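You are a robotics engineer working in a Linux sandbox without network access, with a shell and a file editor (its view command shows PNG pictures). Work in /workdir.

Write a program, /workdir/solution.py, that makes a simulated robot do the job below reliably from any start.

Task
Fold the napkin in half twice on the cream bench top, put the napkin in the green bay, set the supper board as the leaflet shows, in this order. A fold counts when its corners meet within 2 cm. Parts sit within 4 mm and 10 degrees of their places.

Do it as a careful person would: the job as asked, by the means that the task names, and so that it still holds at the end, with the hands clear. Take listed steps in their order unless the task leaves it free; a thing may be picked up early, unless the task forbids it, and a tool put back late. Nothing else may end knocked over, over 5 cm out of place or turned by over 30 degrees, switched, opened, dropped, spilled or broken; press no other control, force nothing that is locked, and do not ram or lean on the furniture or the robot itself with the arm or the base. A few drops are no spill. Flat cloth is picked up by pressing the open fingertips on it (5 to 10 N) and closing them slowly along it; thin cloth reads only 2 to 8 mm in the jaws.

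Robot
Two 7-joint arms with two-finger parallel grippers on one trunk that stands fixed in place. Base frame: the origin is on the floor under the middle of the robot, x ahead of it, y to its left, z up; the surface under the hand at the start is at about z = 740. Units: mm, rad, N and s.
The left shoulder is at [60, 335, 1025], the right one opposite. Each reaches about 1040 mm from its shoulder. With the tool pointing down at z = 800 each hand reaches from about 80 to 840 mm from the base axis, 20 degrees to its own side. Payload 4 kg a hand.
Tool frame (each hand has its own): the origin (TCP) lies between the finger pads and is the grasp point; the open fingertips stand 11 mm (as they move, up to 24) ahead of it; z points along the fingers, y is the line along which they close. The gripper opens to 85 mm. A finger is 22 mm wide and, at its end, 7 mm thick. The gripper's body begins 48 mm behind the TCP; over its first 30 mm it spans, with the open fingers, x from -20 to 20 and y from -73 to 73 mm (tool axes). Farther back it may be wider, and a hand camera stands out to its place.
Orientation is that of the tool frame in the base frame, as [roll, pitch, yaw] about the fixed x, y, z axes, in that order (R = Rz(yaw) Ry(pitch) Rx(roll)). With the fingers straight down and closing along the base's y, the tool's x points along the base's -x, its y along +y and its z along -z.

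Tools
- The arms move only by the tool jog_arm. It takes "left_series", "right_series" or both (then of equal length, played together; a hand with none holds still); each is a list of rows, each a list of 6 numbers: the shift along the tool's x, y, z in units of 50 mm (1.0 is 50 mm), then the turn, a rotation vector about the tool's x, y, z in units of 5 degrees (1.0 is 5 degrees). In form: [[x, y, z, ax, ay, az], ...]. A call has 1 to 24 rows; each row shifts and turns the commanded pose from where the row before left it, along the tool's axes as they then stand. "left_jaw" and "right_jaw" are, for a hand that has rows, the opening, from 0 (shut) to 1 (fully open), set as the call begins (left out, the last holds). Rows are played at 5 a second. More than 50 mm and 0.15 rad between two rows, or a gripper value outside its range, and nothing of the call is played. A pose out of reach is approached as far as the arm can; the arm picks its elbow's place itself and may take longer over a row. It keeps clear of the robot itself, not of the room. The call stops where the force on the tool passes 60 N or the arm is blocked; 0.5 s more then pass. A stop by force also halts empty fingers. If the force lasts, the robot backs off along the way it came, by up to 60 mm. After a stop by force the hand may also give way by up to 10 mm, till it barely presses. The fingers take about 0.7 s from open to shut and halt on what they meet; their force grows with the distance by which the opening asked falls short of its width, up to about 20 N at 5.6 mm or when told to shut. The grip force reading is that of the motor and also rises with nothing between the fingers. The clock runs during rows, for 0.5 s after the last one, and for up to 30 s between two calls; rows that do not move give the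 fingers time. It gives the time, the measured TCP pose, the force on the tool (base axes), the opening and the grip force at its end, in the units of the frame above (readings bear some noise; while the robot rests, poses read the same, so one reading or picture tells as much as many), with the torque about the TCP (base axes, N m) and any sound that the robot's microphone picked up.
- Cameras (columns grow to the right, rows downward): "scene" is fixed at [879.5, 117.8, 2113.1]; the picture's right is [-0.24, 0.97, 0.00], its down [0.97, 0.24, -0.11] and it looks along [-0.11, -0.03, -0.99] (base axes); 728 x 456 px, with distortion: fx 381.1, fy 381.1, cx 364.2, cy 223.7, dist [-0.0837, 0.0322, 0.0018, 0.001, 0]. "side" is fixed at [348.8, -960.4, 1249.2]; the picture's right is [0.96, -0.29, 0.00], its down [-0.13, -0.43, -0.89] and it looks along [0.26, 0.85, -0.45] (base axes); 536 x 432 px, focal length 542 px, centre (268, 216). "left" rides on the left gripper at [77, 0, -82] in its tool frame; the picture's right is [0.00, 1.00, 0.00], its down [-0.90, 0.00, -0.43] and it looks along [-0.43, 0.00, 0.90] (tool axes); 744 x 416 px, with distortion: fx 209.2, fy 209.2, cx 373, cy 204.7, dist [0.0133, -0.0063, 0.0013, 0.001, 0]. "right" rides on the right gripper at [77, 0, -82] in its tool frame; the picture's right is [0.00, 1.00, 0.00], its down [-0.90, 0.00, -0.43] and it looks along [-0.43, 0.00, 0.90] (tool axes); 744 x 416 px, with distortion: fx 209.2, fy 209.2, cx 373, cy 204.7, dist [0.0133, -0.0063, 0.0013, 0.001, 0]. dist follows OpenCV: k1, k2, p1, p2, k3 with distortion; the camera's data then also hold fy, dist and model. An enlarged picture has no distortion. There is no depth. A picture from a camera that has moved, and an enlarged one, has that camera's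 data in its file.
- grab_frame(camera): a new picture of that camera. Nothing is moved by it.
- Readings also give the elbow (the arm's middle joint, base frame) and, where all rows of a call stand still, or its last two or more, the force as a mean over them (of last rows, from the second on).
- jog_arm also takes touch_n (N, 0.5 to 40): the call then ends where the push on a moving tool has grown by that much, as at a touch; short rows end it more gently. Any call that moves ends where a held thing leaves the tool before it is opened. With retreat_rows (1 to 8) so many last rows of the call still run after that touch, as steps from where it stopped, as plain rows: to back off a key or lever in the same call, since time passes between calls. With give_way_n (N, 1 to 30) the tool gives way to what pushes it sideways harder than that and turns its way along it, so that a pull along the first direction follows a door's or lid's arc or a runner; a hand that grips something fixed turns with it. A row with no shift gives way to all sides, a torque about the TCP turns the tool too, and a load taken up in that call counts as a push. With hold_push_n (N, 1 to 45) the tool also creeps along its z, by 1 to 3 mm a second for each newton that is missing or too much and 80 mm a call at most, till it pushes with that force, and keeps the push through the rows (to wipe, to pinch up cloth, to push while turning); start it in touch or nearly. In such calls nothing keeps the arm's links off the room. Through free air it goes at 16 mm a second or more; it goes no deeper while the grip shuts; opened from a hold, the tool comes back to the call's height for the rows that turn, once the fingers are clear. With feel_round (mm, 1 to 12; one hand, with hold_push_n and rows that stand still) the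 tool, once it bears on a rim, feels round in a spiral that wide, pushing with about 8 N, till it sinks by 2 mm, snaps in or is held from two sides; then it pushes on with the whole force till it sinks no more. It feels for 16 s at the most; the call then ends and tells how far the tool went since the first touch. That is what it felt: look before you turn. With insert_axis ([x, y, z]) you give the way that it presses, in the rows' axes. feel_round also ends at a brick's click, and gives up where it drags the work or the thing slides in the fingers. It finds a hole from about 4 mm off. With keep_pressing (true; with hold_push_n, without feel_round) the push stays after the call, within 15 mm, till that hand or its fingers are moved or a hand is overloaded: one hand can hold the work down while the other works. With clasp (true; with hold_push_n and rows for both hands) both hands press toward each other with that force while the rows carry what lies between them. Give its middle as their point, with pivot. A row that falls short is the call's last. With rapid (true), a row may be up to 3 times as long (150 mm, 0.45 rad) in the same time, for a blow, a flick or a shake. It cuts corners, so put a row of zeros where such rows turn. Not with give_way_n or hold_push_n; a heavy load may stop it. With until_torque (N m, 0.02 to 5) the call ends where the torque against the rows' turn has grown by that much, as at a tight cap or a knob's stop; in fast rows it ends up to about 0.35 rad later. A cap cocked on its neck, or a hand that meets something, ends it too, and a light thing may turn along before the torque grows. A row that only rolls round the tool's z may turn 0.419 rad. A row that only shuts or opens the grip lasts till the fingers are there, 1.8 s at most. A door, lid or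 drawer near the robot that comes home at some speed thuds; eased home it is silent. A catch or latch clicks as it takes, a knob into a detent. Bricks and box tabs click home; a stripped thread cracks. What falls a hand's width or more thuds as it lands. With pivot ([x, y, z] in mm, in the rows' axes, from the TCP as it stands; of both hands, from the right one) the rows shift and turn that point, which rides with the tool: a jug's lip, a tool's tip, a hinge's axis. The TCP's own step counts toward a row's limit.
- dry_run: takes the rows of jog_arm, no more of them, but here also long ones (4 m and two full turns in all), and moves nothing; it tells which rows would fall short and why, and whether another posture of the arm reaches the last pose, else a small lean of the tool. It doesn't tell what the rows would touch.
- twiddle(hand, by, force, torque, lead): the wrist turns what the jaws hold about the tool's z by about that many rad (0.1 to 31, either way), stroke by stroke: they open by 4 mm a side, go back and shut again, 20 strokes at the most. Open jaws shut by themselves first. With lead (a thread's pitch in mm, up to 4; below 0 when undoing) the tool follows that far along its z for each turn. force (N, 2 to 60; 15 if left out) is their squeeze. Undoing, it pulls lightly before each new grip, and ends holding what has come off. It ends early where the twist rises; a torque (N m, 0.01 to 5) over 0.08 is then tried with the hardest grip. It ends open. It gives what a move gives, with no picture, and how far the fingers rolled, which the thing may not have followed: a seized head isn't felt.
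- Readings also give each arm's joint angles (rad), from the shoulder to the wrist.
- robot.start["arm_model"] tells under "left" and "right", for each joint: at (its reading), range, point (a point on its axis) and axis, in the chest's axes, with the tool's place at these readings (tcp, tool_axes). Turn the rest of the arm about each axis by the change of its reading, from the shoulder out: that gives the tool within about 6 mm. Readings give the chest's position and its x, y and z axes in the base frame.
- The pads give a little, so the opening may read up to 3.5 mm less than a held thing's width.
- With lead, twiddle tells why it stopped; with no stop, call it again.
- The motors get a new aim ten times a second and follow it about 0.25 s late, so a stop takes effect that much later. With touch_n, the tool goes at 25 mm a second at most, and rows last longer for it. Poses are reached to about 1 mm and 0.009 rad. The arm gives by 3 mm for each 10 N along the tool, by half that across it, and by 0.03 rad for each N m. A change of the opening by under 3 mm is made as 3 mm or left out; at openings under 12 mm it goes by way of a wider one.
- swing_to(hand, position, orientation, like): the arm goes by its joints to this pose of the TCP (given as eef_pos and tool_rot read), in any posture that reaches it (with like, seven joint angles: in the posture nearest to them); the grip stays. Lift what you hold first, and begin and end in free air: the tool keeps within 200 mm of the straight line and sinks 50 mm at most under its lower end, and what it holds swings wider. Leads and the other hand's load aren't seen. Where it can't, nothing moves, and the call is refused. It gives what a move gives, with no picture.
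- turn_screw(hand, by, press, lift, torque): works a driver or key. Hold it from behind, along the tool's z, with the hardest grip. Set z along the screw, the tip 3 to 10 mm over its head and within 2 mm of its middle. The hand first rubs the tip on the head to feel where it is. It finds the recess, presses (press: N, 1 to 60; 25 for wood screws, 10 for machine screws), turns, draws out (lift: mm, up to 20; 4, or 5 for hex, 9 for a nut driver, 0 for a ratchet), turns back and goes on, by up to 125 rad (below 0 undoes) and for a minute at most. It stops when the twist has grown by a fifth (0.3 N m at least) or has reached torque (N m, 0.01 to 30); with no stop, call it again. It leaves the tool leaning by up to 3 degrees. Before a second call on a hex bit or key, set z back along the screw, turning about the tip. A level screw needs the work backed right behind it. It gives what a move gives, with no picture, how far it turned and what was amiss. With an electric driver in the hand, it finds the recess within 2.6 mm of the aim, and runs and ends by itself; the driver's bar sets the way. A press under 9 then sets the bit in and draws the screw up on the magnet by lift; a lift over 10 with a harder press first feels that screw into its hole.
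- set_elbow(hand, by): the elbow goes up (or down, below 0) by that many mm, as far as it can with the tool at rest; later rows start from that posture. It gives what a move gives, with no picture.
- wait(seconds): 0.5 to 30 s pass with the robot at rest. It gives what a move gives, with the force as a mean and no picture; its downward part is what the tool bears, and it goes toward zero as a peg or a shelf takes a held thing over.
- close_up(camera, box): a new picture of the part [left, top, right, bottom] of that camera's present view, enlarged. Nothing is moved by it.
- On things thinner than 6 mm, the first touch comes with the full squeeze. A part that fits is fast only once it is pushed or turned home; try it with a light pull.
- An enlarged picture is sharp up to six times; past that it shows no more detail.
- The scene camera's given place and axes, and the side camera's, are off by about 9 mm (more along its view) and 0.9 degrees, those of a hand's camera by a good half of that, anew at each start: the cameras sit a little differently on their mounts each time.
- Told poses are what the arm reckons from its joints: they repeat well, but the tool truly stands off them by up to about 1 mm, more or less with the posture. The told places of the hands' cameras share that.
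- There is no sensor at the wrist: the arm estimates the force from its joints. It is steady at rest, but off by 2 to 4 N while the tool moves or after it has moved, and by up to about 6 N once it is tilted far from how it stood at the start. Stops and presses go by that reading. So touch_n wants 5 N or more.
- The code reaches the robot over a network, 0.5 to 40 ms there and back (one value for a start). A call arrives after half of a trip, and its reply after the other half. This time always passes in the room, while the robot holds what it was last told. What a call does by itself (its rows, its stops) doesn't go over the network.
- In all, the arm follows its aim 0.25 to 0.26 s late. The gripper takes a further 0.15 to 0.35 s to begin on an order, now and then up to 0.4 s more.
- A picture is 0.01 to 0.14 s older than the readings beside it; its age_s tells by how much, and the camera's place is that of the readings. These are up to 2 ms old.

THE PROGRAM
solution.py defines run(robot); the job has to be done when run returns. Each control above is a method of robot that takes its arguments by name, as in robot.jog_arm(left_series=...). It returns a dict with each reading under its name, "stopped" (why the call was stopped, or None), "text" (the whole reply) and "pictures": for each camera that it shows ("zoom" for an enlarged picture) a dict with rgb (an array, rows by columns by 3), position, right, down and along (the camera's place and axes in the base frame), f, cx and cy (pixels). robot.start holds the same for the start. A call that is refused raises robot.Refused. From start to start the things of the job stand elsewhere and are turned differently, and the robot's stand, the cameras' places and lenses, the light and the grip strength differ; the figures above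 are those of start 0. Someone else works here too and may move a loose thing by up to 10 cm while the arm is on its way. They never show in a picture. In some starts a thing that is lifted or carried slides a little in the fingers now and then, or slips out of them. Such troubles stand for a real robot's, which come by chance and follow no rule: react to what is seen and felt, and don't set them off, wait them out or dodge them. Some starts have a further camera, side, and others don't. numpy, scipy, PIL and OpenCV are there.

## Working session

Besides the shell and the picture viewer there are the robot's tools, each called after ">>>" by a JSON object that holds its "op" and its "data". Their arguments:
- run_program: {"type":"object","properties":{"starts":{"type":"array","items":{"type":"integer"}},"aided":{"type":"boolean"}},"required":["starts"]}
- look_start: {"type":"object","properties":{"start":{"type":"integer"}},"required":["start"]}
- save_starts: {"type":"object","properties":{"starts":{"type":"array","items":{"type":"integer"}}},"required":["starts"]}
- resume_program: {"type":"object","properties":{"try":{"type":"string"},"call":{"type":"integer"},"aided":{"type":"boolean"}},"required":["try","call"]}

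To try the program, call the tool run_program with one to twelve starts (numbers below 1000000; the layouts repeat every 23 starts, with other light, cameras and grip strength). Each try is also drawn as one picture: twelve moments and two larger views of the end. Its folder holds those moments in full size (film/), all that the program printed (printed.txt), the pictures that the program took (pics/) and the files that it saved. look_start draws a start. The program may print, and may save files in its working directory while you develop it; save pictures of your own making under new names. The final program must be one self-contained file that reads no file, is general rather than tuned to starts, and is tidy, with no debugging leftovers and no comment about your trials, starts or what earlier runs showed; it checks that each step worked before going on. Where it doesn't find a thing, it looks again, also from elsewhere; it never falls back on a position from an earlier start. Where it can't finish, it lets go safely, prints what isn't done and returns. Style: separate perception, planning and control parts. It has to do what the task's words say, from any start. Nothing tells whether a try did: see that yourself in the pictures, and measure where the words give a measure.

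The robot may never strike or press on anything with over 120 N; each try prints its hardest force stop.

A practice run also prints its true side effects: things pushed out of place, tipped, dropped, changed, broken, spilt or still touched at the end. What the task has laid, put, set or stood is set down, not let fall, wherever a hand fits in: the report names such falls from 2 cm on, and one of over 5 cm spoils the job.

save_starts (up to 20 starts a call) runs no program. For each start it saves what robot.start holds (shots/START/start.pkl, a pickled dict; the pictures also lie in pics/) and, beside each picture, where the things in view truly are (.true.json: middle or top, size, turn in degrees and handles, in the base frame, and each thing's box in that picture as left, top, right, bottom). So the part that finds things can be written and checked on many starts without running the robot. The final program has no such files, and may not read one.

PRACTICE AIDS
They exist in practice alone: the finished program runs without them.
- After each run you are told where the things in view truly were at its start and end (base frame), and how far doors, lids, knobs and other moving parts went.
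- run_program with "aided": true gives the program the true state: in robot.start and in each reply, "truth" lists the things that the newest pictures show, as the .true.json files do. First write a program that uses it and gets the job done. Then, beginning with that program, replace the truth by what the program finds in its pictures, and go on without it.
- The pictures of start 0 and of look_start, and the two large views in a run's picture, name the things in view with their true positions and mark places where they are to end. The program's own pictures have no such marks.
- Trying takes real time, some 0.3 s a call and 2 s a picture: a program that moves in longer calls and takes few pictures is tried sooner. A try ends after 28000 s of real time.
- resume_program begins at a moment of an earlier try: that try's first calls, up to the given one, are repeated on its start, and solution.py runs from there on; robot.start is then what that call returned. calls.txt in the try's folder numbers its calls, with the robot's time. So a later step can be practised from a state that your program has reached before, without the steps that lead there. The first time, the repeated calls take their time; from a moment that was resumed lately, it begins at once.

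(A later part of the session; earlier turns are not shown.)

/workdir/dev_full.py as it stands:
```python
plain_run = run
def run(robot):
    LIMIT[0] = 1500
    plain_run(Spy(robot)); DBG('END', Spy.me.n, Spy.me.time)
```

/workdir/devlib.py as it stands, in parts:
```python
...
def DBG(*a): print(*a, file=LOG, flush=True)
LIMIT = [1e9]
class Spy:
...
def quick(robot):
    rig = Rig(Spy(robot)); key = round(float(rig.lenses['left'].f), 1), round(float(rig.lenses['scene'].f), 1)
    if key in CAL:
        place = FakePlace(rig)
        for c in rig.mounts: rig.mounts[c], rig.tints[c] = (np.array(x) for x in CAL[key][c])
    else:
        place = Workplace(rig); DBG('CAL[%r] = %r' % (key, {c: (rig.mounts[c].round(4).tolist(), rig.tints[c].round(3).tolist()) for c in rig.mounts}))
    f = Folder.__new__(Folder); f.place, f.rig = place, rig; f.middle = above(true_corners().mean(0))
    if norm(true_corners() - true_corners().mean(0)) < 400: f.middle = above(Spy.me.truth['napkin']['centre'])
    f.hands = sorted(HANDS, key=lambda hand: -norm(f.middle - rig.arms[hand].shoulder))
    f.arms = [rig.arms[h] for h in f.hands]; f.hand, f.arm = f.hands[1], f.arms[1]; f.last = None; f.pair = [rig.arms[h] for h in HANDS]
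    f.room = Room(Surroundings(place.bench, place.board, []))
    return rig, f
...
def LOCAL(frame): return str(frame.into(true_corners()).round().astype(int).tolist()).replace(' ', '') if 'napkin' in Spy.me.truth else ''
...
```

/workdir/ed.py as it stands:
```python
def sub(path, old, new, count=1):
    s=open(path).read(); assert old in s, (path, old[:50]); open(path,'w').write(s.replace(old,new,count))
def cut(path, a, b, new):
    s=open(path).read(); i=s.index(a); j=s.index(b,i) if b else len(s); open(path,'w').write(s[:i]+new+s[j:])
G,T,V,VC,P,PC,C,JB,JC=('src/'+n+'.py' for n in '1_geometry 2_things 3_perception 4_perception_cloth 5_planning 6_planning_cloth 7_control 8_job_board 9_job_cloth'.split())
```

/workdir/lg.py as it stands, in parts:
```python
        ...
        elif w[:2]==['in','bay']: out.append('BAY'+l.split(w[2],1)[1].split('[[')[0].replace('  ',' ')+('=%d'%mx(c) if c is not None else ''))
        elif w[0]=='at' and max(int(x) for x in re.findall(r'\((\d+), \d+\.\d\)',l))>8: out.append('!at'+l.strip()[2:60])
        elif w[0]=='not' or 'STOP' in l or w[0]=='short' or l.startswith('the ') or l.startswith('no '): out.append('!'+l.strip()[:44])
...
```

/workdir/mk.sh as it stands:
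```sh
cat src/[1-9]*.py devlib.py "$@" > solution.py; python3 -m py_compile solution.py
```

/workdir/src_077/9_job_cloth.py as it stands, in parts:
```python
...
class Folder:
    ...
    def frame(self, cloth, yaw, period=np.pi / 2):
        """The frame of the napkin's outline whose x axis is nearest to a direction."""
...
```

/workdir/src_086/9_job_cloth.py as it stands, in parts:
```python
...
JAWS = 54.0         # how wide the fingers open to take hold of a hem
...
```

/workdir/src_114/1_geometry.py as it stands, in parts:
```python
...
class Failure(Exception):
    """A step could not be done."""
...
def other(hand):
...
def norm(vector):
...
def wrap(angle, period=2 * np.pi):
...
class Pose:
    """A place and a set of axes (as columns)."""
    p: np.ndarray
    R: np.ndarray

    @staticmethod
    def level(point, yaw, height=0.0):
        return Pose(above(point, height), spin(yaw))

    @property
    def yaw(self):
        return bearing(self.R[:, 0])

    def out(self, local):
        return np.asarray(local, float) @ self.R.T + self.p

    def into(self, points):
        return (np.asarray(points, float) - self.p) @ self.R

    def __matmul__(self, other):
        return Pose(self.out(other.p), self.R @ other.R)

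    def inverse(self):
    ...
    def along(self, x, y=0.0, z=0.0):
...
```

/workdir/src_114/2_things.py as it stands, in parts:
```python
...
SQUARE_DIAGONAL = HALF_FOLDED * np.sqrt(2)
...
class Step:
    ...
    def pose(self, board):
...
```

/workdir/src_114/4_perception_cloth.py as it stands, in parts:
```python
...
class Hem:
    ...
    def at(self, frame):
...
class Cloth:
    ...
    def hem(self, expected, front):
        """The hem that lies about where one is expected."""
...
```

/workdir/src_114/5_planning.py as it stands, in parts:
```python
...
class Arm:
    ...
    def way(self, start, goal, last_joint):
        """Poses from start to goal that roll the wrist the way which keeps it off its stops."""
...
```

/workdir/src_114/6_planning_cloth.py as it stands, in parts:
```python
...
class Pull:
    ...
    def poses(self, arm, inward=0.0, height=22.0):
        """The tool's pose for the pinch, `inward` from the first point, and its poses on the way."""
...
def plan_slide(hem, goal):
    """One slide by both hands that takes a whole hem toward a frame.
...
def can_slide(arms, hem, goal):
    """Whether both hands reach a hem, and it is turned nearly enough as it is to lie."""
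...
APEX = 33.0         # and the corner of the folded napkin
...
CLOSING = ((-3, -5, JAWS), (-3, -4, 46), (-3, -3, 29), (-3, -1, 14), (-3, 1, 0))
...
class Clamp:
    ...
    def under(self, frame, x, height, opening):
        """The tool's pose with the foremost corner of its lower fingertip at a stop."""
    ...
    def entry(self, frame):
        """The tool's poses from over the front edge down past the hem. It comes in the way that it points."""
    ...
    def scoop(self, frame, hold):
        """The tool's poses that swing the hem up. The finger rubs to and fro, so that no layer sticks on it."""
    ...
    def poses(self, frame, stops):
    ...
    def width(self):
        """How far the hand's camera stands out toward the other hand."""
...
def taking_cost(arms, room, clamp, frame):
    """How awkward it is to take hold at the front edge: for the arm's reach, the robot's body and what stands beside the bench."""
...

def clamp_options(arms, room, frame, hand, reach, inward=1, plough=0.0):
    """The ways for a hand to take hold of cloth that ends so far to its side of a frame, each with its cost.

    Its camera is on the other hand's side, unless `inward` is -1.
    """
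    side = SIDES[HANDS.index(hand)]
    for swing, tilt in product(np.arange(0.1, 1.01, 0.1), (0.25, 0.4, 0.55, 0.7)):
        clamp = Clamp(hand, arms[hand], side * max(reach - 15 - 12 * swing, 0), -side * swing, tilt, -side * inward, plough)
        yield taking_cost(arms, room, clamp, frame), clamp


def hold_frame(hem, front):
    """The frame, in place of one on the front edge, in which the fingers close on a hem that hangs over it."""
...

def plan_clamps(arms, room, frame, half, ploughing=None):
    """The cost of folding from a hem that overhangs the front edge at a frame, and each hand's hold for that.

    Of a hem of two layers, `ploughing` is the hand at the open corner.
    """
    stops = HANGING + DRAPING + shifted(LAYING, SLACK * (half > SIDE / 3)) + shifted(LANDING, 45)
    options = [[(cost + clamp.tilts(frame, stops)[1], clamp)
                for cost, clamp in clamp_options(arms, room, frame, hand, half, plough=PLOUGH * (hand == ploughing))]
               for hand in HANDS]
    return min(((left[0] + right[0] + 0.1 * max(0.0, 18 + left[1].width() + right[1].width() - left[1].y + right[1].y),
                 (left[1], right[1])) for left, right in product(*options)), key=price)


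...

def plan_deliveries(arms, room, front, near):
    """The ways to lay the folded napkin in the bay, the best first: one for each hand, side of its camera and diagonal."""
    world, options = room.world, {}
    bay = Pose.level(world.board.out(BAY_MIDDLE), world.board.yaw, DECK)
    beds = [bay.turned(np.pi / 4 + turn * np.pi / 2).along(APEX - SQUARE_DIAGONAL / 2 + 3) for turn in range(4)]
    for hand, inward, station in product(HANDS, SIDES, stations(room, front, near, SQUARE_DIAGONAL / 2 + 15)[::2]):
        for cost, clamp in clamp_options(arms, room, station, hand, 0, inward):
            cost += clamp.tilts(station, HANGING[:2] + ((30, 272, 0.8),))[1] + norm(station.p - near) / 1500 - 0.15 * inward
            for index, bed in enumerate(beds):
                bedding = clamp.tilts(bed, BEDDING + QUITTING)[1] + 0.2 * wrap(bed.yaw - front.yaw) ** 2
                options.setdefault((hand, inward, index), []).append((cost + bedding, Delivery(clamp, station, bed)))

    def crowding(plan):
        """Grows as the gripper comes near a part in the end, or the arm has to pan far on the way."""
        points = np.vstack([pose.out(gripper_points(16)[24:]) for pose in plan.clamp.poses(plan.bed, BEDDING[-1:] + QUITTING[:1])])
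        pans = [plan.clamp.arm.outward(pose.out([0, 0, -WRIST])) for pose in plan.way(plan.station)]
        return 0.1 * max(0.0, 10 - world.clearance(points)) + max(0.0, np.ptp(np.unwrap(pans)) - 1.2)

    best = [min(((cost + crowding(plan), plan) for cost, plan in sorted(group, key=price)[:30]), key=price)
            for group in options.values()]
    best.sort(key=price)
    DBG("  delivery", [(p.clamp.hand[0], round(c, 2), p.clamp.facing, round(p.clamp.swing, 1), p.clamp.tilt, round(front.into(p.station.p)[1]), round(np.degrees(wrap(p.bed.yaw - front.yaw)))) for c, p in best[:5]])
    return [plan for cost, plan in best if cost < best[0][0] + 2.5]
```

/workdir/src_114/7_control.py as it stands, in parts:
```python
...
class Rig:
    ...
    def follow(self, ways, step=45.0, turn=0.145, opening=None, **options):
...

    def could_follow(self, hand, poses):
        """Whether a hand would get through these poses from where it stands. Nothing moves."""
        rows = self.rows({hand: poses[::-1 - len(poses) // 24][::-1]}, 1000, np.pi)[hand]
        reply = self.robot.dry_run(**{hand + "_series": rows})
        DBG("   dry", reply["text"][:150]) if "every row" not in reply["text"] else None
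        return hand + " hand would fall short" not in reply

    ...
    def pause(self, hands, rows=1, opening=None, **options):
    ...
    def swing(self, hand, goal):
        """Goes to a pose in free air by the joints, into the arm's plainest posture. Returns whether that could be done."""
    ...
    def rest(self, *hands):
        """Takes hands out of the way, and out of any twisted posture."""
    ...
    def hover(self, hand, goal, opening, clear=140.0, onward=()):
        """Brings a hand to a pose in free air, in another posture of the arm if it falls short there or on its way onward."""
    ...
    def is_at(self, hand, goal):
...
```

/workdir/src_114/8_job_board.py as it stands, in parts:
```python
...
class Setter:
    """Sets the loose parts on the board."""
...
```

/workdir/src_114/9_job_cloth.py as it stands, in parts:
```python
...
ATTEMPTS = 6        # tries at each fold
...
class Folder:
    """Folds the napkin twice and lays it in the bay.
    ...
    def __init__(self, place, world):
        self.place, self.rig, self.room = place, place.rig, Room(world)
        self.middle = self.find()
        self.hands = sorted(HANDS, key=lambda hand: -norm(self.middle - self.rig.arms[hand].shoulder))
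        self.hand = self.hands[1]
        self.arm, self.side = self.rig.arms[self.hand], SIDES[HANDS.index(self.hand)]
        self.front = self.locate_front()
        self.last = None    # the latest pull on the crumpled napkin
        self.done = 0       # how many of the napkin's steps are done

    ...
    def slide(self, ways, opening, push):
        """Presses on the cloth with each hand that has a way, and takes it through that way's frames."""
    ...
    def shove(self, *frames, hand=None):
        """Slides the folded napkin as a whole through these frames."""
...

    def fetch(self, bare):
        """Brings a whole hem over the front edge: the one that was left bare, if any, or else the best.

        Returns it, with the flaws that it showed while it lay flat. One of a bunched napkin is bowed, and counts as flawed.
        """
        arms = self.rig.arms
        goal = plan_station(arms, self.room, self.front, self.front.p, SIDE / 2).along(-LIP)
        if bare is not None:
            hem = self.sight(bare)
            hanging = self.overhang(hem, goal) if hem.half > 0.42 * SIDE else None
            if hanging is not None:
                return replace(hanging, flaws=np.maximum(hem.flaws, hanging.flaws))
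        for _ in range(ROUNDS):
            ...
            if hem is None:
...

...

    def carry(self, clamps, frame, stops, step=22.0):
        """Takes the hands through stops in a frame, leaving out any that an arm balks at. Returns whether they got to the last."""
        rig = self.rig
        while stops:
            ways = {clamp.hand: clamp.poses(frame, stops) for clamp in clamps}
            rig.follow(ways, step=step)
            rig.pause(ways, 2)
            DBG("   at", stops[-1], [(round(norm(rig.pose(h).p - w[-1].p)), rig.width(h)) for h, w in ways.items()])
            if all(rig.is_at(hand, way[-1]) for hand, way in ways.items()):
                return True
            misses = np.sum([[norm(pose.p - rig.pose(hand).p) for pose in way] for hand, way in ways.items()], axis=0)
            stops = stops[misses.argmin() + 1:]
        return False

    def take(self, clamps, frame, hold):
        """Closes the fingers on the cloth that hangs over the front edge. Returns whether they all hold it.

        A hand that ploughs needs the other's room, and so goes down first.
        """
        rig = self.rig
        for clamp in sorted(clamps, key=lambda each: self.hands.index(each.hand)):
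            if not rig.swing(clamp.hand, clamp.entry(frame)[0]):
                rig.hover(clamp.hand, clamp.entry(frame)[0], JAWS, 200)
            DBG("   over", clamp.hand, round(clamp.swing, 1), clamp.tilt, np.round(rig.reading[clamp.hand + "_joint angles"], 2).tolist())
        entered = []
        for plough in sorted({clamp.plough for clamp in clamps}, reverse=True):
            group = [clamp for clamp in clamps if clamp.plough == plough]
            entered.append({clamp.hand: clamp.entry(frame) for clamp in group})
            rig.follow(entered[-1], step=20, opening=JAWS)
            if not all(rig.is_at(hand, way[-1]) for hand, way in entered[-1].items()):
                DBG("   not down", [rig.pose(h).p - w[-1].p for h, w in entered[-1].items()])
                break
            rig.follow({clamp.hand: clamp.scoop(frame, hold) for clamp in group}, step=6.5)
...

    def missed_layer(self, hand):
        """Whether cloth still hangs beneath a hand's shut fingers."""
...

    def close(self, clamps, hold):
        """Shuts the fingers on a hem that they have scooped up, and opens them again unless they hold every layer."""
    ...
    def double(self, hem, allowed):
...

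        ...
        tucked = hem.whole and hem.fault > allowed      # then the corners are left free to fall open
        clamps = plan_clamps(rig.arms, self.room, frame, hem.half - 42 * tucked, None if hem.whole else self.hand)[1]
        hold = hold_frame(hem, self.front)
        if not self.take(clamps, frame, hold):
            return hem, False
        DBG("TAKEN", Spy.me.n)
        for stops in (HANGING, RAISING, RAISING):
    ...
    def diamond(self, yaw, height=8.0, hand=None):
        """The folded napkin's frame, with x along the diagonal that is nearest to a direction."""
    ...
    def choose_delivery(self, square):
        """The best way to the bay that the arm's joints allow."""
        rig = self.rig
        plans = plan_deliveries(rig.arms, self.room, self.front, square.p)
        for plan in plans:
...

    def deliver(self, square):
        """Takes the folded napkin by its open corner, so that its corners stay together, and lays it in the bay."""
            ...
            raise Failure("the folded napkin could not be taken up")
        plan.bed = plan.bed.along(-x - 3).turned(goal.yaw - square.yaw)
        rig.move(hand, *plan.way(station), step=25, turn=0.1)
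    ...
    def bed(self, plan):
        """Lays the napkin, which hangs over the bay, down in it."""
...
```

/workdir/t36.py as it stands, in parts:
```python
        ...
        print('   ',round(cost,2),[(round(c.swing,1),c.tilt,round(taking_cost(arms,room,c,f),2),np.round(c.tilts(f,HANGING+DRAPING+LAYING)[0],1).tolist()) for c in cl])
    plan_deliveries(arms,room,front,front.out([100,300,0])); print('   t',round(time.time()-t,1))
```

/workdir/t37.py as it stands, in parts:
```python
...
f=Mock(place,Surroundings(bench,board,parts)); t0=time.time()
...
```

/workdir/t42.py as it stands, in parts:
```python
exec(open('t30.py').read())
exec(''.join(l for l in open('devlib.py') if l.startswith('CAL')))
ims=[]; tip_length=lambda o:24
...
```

View /workdir/v/m.png

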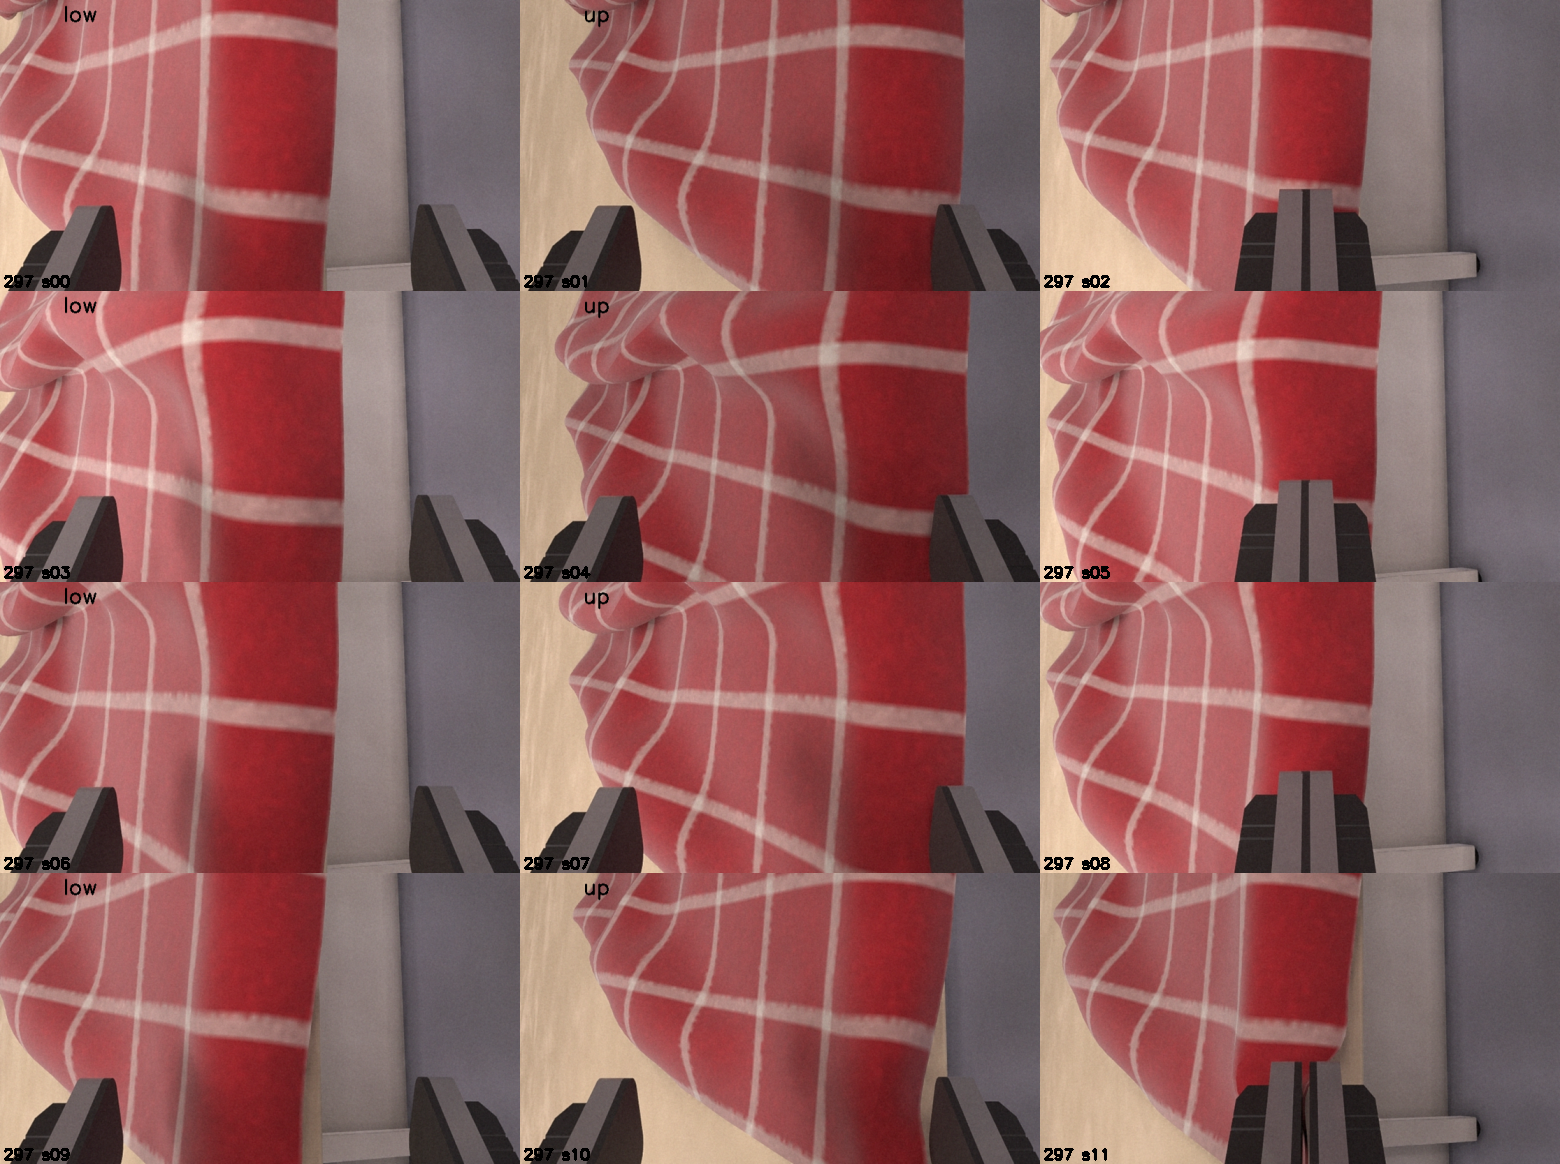

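```bash
cd /workdir && grep -h "STOP" runs/1[01]*_start*/log.txt | sed 's/STOP [0-9]* //; s/row [0-9]*//; s/[0-9.]\+/N/g' | sort | uniq -c | sort -rn | head; python3 - <<'E'
from ed import *
sub(C,'''    def could_follow(self''','''    def thread(self, ways, **options):
        """Takes hands through their ways, leaving out any pose that an arm balks at. Returns whether they got to the last."""
        while all(ways.values()):
            stop = self.follow(ways, **options)
            self.pause(ways, 2)
            DBG("   at", [(round(norm(self.pose(h).p - w[-1].p)), self.width(h)) for h, w in ways.items()])
            if all(self.is_at(hand, way[-1]) for hand, way in ways.items()):
                return True
            if "force" in (stop or ""):
                break
            misses = np.sum([[norm(pose.p - self.pose(hand).p) for pose in way] for hand, way in ways.items()], axis=0)
            ways = {hand: way[misses.argmin() + 1:] for hand, way in ways.items()}
        return False

    def could_follow(self''')
cut(JC,'    def carry(self','    def missed_layer','''    def carry(self, clamps, frame, stops, step=22.0):
        """Takes the hands through stops in a frame. Returns whether they got to the last."""
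        return self.rig.thread({clamp.hand: clamp.poses(frame, stops) for clamp in clamps}, step=step)

    def take(self, clamps, frame, hold):
        """Closes the fingers on the cloth that hangs over the front edge. Returns whether they all hold it.

        A hand that ploughs needs the other's room, and so goes down first.
        """
        rig = self.rig
        for clamp in sorted(clamps, key=lambda each: self.hands.index(each.hand)):
            if not rig.swing(clamp.hand, clamp.entry(frame)[0]):
                rig.hover(clamp.hand, clamp.entry(frame)[0], JAWS, 200)
            DBG("   over", clamp.hand, round(clamp.swing, 1), clamp.tilt, np.round(rig.reading[clamp.hand + "_joint angles"], 2).tolist())
        entered = []
        for plough in sorted({clamp.plough for clamp in clamps}, reverse=True):
            group = [clamp for clamp in clamps if clamp.plough == plough]
            entered.append({clamp.hand: clamp.entry(frame) for clamp in group})
            if not rig.thread(entered[-1], step=20, opening=JAWS):
                DBG("   not down", [rig.pose(h).p - w[-1].p for h, w in entered[-1].items()])
                break
            rig.follow({clamp.hand: clamp.scoop(frame, hold) for clamp in group}, step=6.5)
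        else:
            if self.close(clamps, hold):
                self.misses = []
                return True
        for ways in reversed(entered):
            rig.thread({hand: way[-2::-1] for hand, way in ways.items()}, step=20)
        self.misses.append([clamp.style for clamp in clamps])
        return False

''')
sub(JC,'''        self.done = 0       # how''','''        self.misses = []    # the ways of taking hold that have failed since one worked
        self.done = 0       # how''')
sub(JC,'''        clamps = plan_clamps(rig.arms, self.room, frame, hem.half - 42 * tucked, None if hem.whole else self.hand)[1]
        hold = hold_frame(hem, self.front)
        if not self.take(clamps, frame, hold):
            return hem, False
''','''        reach = hem.half - 42 * tucked + 10 * (hem.whole and len(self.misses) % 2)
        clamps = plan_clamps(rig.arms, self.room, frame, reach, None if hem.whole else self.hand, self.misses)[1]
        hold = hold_frame(hem, self.front)
        if not self.take(clamps, frame, hold):
            return self.draw_back(hem, frame) if len(self.misses) > 1 else hem, False
''')
sub(JC,'''    def fetch(self, bare):''','''    def draw_back(self, hem, frame):
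        """Slides a hem that hangs over the front edge at a frame back onto the bench. Returns it as it should then lie."""
        self.rig.rest(*self.hands)
        aim = frame.along(12)
        if not hem.whole:
            self.shove(hem.frame.along(200, 0, hem.height), aim.along(200, 0, hem.height))
        elif can_slide(self.rig.arms, hem, aim):
            self.slide(plan_slide(hem, aim)[0], 10, 6)
        else:
            return hem
        return hem.at(aim)

    def fetch(self, bare):''')
sub(JC,'plan_deliveries(rig.arms, self.room, self.front, square.p)','plan_deliveries(rig.arms, self.room, self.front, square.p, self.misses)')
cut(JC,'    def deliver(self','        plan.bed = plan.bed','''    def present(self, square, goal):
        """Slides the folded napkin to a frame in which its open corner hangs over the front edge. Returns its frame there."""
        self.shove(square, goal.along(45), goal)
        for _ in range(ATTEMPTS):
            square = self.diamond(goal.yaw)
            x, y, _ = goal.into(square.p)
            DBG("  diamond", Spy.me.n, round(x), round(y), round(np.degrees(wrap(square.yaw - goal.yaw))), LOCAL(self.front))
            if abs(x) < 7 and abs(y) < 20 and abs(wrap(square.yaw - goal.yaw)) < 0.12:
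                return square
            self.shove(square, goal)
        raise Failure("the folded napkin could not be slid to the front edge")

    def deliver(self, square):
        """Takes the folded napkin by its open corner, so that its corners stay together, and lays it in the bay."""
        rig = self.rig
        for _ in range(ATTEMPTS):
            plan = self.choose_delivery(square)
            hand, goal = plan.clamp.hand, plan.station.along(SQUARE_DIAGONAL / 2 - APEX, 0, 8)
            square = self.present(square, goal)
            station = plan.station.along(0, plan.station.into(square.out([APEX - SQUARE_DIAGONAL / 2, 0, 0]))[1])
            rig.rest(other(hand))
            if self.take([plan.clamp], station, station.along(-3)):
                break
        else:
            raise Failure("the folded napkin could not be taken up")
''')
sub(JC,'plan.bed.along(-x - 3)','plan.bed.along(-goal.into(square.p)[0] - 3)')
sub(PC,'''    @property
    def rising(self):''','''    @property
    def style(self):
        return self.hand, self.facing, self.swing, self.tilt

    @property
    def rising(self):''')
sub(PC,'def clamp_options(arms, room, frame, hand, reach, inward=1, plough=0.0):','def clamp_options(arms, room, frame, hand, reach, misses, inward=1, plough=0.0):')
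sub(PC,'''    Its camera is on the other hand's side, unless `inward` is -1.
''','''    Its camera is on the other hand's side, unless `inward` is -1. A way that is among the `misses` costs more.
''')
sub(PC,'yield taking_cost(arms, room, clamp, frame), clamp','yield taking_cost(arms, room, clamp, frame) + 0.2 * sum(clamp.style in miss for miss in misses), clamp')
sub(PC,'def plan_clamps(arms, room, frame, half, ploughing=None):','def plan_clamps(arms, room, frame, half, ploughing=None, misses=()):')
sub(PC,'clamp_options(arms, room, frame, hand, half, plough=','clamp_options(arms, room, frame, hand, half, misses, plough=')
sub(PC,'def plan_deliveries(arms, room, front, near):','def plan_deliveries(arms, room, front, near, misses):')
sub(PC,'clamp_options(arms, room, station, hand, 0, inward)','clamp_options(arms, room, station, hand, 0, misses, inward)')
sub('devlib.py','f.last = None; f.pair','f.last = None; f.misses = []; f.pair')
sub('lg.py',"l.strip()[2:60]","l.strip()[2:40]")
E
grep -n "def choose_delivery" -A16 src/9_job_cloth.py; cat t37.py | head -60
```

```text
     21     (right hand): the held thing left the tool; the commanded pose is now the meas
      8     (left hand): the held thing left the tool; the commanded pose is now the measu
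      8     (left hand): the held thing left the tool; the commanded pose is now the meas
      2     (right hand): the held thing left the tool; the commanded pose is now the mea
      1     (left hand): the force on the tool passed its limit at N N (the readings are 
342:    def choose_delivery(self, square):
343-        """The best way to the bay that the arm's joints allow."""
344-        rig = self.rig
345-        plans = plan_deliveries(rig.arms, self.room, self.front, square.p, self.misses)
346-        for plan in plans:
347-            hand = plan.clamp.hand
348-            rig.rest(other(hand))
349-            if rig.swing(hand, plan.clamp.entry(plan.station)[0]) and rig.could_follow(hand, plan.rehearsal()):
350-                break
351-        else:
352-            plan = plans[0]
353-        rig.rest(*HANDS)
354-        return plan
355-
356-    def present(self, square, goal):
357-        """Slides the folded napkin to a frame in which its open corner hangs over the front edge. Returns its frame there."""
358-        self.shove(square, goal.along(45), goal)
# mock run of the face-grasp Folder: kinematic robot, ideal cloth.  t37.py start
import sys,re,os,glob,json,pickle,time
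os.chdir('/workdir'); src=open('solution.py').read().replace("open('log.txt', 'w')","sys.stdout")
exec(compile(src,'solution.py','exec'))
from tru import things
def SNAPC(*a): return ''
def PEEK(*a): return ''
SIDEV=TIPV=SNAPG=LOCAL=FRONT=PEEK
true_corners=lambda: np.zeros((4,3))
class Bot:
    Refused=KeyError
    def __init__(s,st): s.start=st; s.r={k:v for k,v in st.items() if k!='pictures'}; s.r['stopped']=None
    def jog_arm(s,**k):
        r=s.r=dict(s.r)
        for h in HANDS:
            if h+'_series' not in k: continue
            P=Pose(np.array(r[h+'_eef_pos'],float),Rotation.from_euler('xyz',r[h+'_tool_rot']).as_matrix())
            for row in k[h+'_series']:
                assert norm(row[:3])<=1.001 and norm(row[3:])*np.radians(5)<=.1501,row
                Q=P@Pose(np.array(row[:3])*50,rot(np.radians(5)*np.array(row[3:])))
                if k.get('touch_n') and Q.out([0,0,22])[2]<TOP+3: break
                P=Q; st=ARMS[h].stretch(P)
                if st>735 or st<250: print('   !! stretch',h,round(st),FR.into(P.p))
            r[h+'_eef_pos']=P.p.tolist(); r[h+'_tool_rot']=Rotation.from_matrix(P.R).as_euler('xyz').tolist()
            if h+'_jaw' in k: r[h+'_width']=max(2.1,85*k[h+'_jaw'])
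        return r
    def dry_run(s,**k):
        assert all(len(v)<=24 for v in k.values()); print('dry',[(len(v),round(sum(50*norm(r[:3]) for r in v)),round(sum(np.radians(5)*norm(r[3:]) for r in v),1)) for v in k.values()]); return {'text':'ok'}
    def swing_to(s,hand,position,orientation,like):
        r=s.r=dict(s.r); r[hand+'_eef_pos']=position; r[hand+'_tool_rot']=orientation; r[hand+'_joint angles']=like; return r
class Fake:
    red,yellow='r','y'
    def sample(s,im,pts):
        l=S['fr'].into(pts)[...,:2]; h=np.array(S['h']); ins=(np.abs(l)<h).all(-1); line=(np.abs(wrap(h-np.abs(l)-HEM,CELL))<2.5).any(-1)&(np.abs(l)<h-8).all(-1)|((np.abs(wrap(h-np.abs(l)-HEM,CELL))<2.5)&(np.abs(l)<h-8)).any(-1)&(np.abs(l)<h-5).all(-1)
        line=((np.abs(wrap(h-np.abs(l)-HEM,CELL))<2.5)&(np.abs(l)<h-8)).any(-1)&(np.abs(l)<h-4).all(-1)
        return np.where(ins&~line,1.,.05).astype(np.float32) if im=='r' else np.where(ins,0.,.2).astype(np.float32)
s=int(sys.argv[1]); T=things(s); g=lambda n:[t for t in T if t['name']==n]
st=pickle.load(open(f'shots/{s}/start.pkl','rb'))
b=g('cream bench top')[0]; bench=Pose.level(b['top'],np.radians(b['yaw']+90)); FR=bench.along(-350)
bd=g('green bay')[0]; board=Pose.level(bd['top'],np.radians(bd['yaw'])); board=board.moved(board.R@[100,0,0])
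parts=[Part(k,Pose.level(t['centre'],np.radians(t.get('yaw',0)))) for k in {s.kind for s in LEAFLET} for t in g(k.name)]
class Place: pass
place=Place(); place.bench,place.board=bench,board; place.rig=Rig(Spy(Bot(st))); ARMS=place.rig.arms
S={'fr':FR.along(300,380).turned(float(sys.argv[2]) if len(sys.argv)>2 else .3),'h':[157,157]}
place.rig.look=lambda *a,**k: Fake()
place.rig.view_past_fingers=lambda hand,point,distance: (place.rig.travel(hand, ARMS[hand].vantage(place.rig.cameras[hand], point, distance, lean=0.15, aim=0.3)),Fake())[1]
class Mock(Folder):
    def find(s): return S['fr'].p
    def locate_front(s): return FR.along(0,FR.into(s.middle)[1])
    def slide(s,ways,*a):
        super().slide(ways,*a); w=list(ways.values())
        if len(w)==2: A,B=(Hem.between(w[0][k].p,w[1][k].p).frame for k in (0,-1))
        else: A,B=w[0][0],w[0][-1]
        q=B@A.inverse()@S['fr']; S['fr']=Pose.level(q.p,q.yaw)
    def lower_hem(s,e):
        S['fr']=e.frame.along(150); S['h']=[150,e.half]; return super().lower_hem(e)
    def double(s,hem,allowed):
        r=super().double(hem,allowed); S['fr']=r[0].frame.along(75); S['h']=[75.2,154 if hem.whole else 75.2]; return r
    def settle_in_bay(s,hand):
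        S['fr']=Pose.level(board.out(BAY_MIDDLE),board.yaw).along(25); super().settle_in_bay(hand)
```

```bash
cd /workdir && python3 - <<'E'
from ed import *
sub(JC,'''            entered.append({clamp.hand: clamp.entry(frame) for clamp in group})
            if not rig.thread(entered[-1], step=20, opening=JAWS):
                DBG("   not down", [rig.pose(h).p - w[-1].p for h, w in entered[-1].items()])
                break
''','''            ways = {clamp.hand: clamp.entry(frame) for clamp in group}
            down = rig.thread(ways, step=20, opening=JAWS)
            exits.append({hand: way[2 if down else 1::-1] for hand, way in ways.items()})
            if not down:
                DBG("   not down", [rig.pose(h).p - w[-1].p for h, w in ways.items()])
                break
''')
sub(JC,"        entered = []\n","        exits = []\n")
sub(JC,'''        for ways in reversed(entered):
            rig.thread({hand: way[-2::-1] for hand, way in ways.items()}, step=20)
''','''        for ways in reversed(exits):
            rig.thread(ways, step=20)
''')
sub(JC,'''        reach = hem.half - 42 * tucked + 10 * (hem.whole and len(self.misses) % 2)
''','''        clinging = hem.whole and len(self.misses) % 2   # a hem that hangs straight down still sticks out at its corners
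        reach = hem.half - 42 * tucked + 12 * clinging
''')
sub(JC,"            return self.draw_back(hem, frame) if len(self.misses) > 1 else hem, False","            return (self.draw_back(hem, frame) if len(self.misses) > 1 else hem), False")
sub('t36.py','front.out([100,300,0]));','front.out([100,300,0]),[]);')
E
sed -n 60,80p t37.py; sh mk.sh dev_full.py && for s in 0 1 19; do timeout 300 python3 t37.py $s 2>&1 | tail -3 | cut -c1-200; done
```

```text
        S['fr']=Pose.level(board.out(BAY_MIDDLE),board.yaw).along(25); super().settle_in_bay(hand)
f=Mock(place,Surroundings(bench,board,parts)); t0=time.time()
f.fold_and_deliver(); print('mock done',round(time.time()-t0))

  in bay 144 [0.5 1. ] 0 -21 2 
mock done 4

  in bay 151 [0.5 1. ] 0 -21 2 
mock done 5

  in bay 144 [0.5 1. ] 0 -21 2 
mock done 4
```

```bash
cd /workdir && grep -h -m1 -o "^CAL\[[^]]*\]" runs/114_start300/log.txt; cat e112.py; cat > e116.py <<'E'

plain_run, plain_close = run, Folder.close
FORCED = {}
def close(self, clamps, hold):
    ok = plain_close(self, clamps, hold)
    stage = self.done
    if ok and FORCED.get(stage, 0) > 0:
        FORCED[stage] -= 1; DBG('   not kept (forced)')
        self.rig.follow({c.hand: [c.under(hold, *CLOSING[2])] for c in clamps}, step=5, opening=CLOSING[2][2])
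        return False
    return ok
Folder.close = close
def run(robot):
    LIMIT[0] = 1500
    if round(float(robot.start['pictures']['scene']['f']), 1) not in NATURAL:
        FORCED.update({0: 2, 1: 2, 2: 1})
    Setter.set_board = lambda self: None
    plain_run(Spy(robot)); DBG('END', Spy.me.n, Spy.me.time)
E
python3 - <<'E'
import re
k=[re.search(r'CAL\[\(209.2, ([\d.]+)\)',open(f'/workdir/runs/114_start{s}/log.txt').read()).group(1) for s in (277,297,300)]
open('/workdir/e116.py','a').write('NATURAL = (%s)\n'%', '.join(k)); print(k)
E
sh mk.sh e116.py
```

```text
CAL[(209.2, 571.6)]
plain_run = run
plain_gap = Cloth.gap
COUNT = [0]
def gap(self, frame, side, folds):
    value = plain_gap(self, frame, side, folds); COUNT[0] += 1
    return value + 100 * (COUNT[0] == 1)
Cloth.gap = gap
Setter.set_board = lambda self: None
def run(robot):
    LIMIT[0] = 1300
    plain_run(Spy(robot)); DBG('END', Spy.me.n, Spy.me.time)
['571.6', '453.5', '571.6']
```

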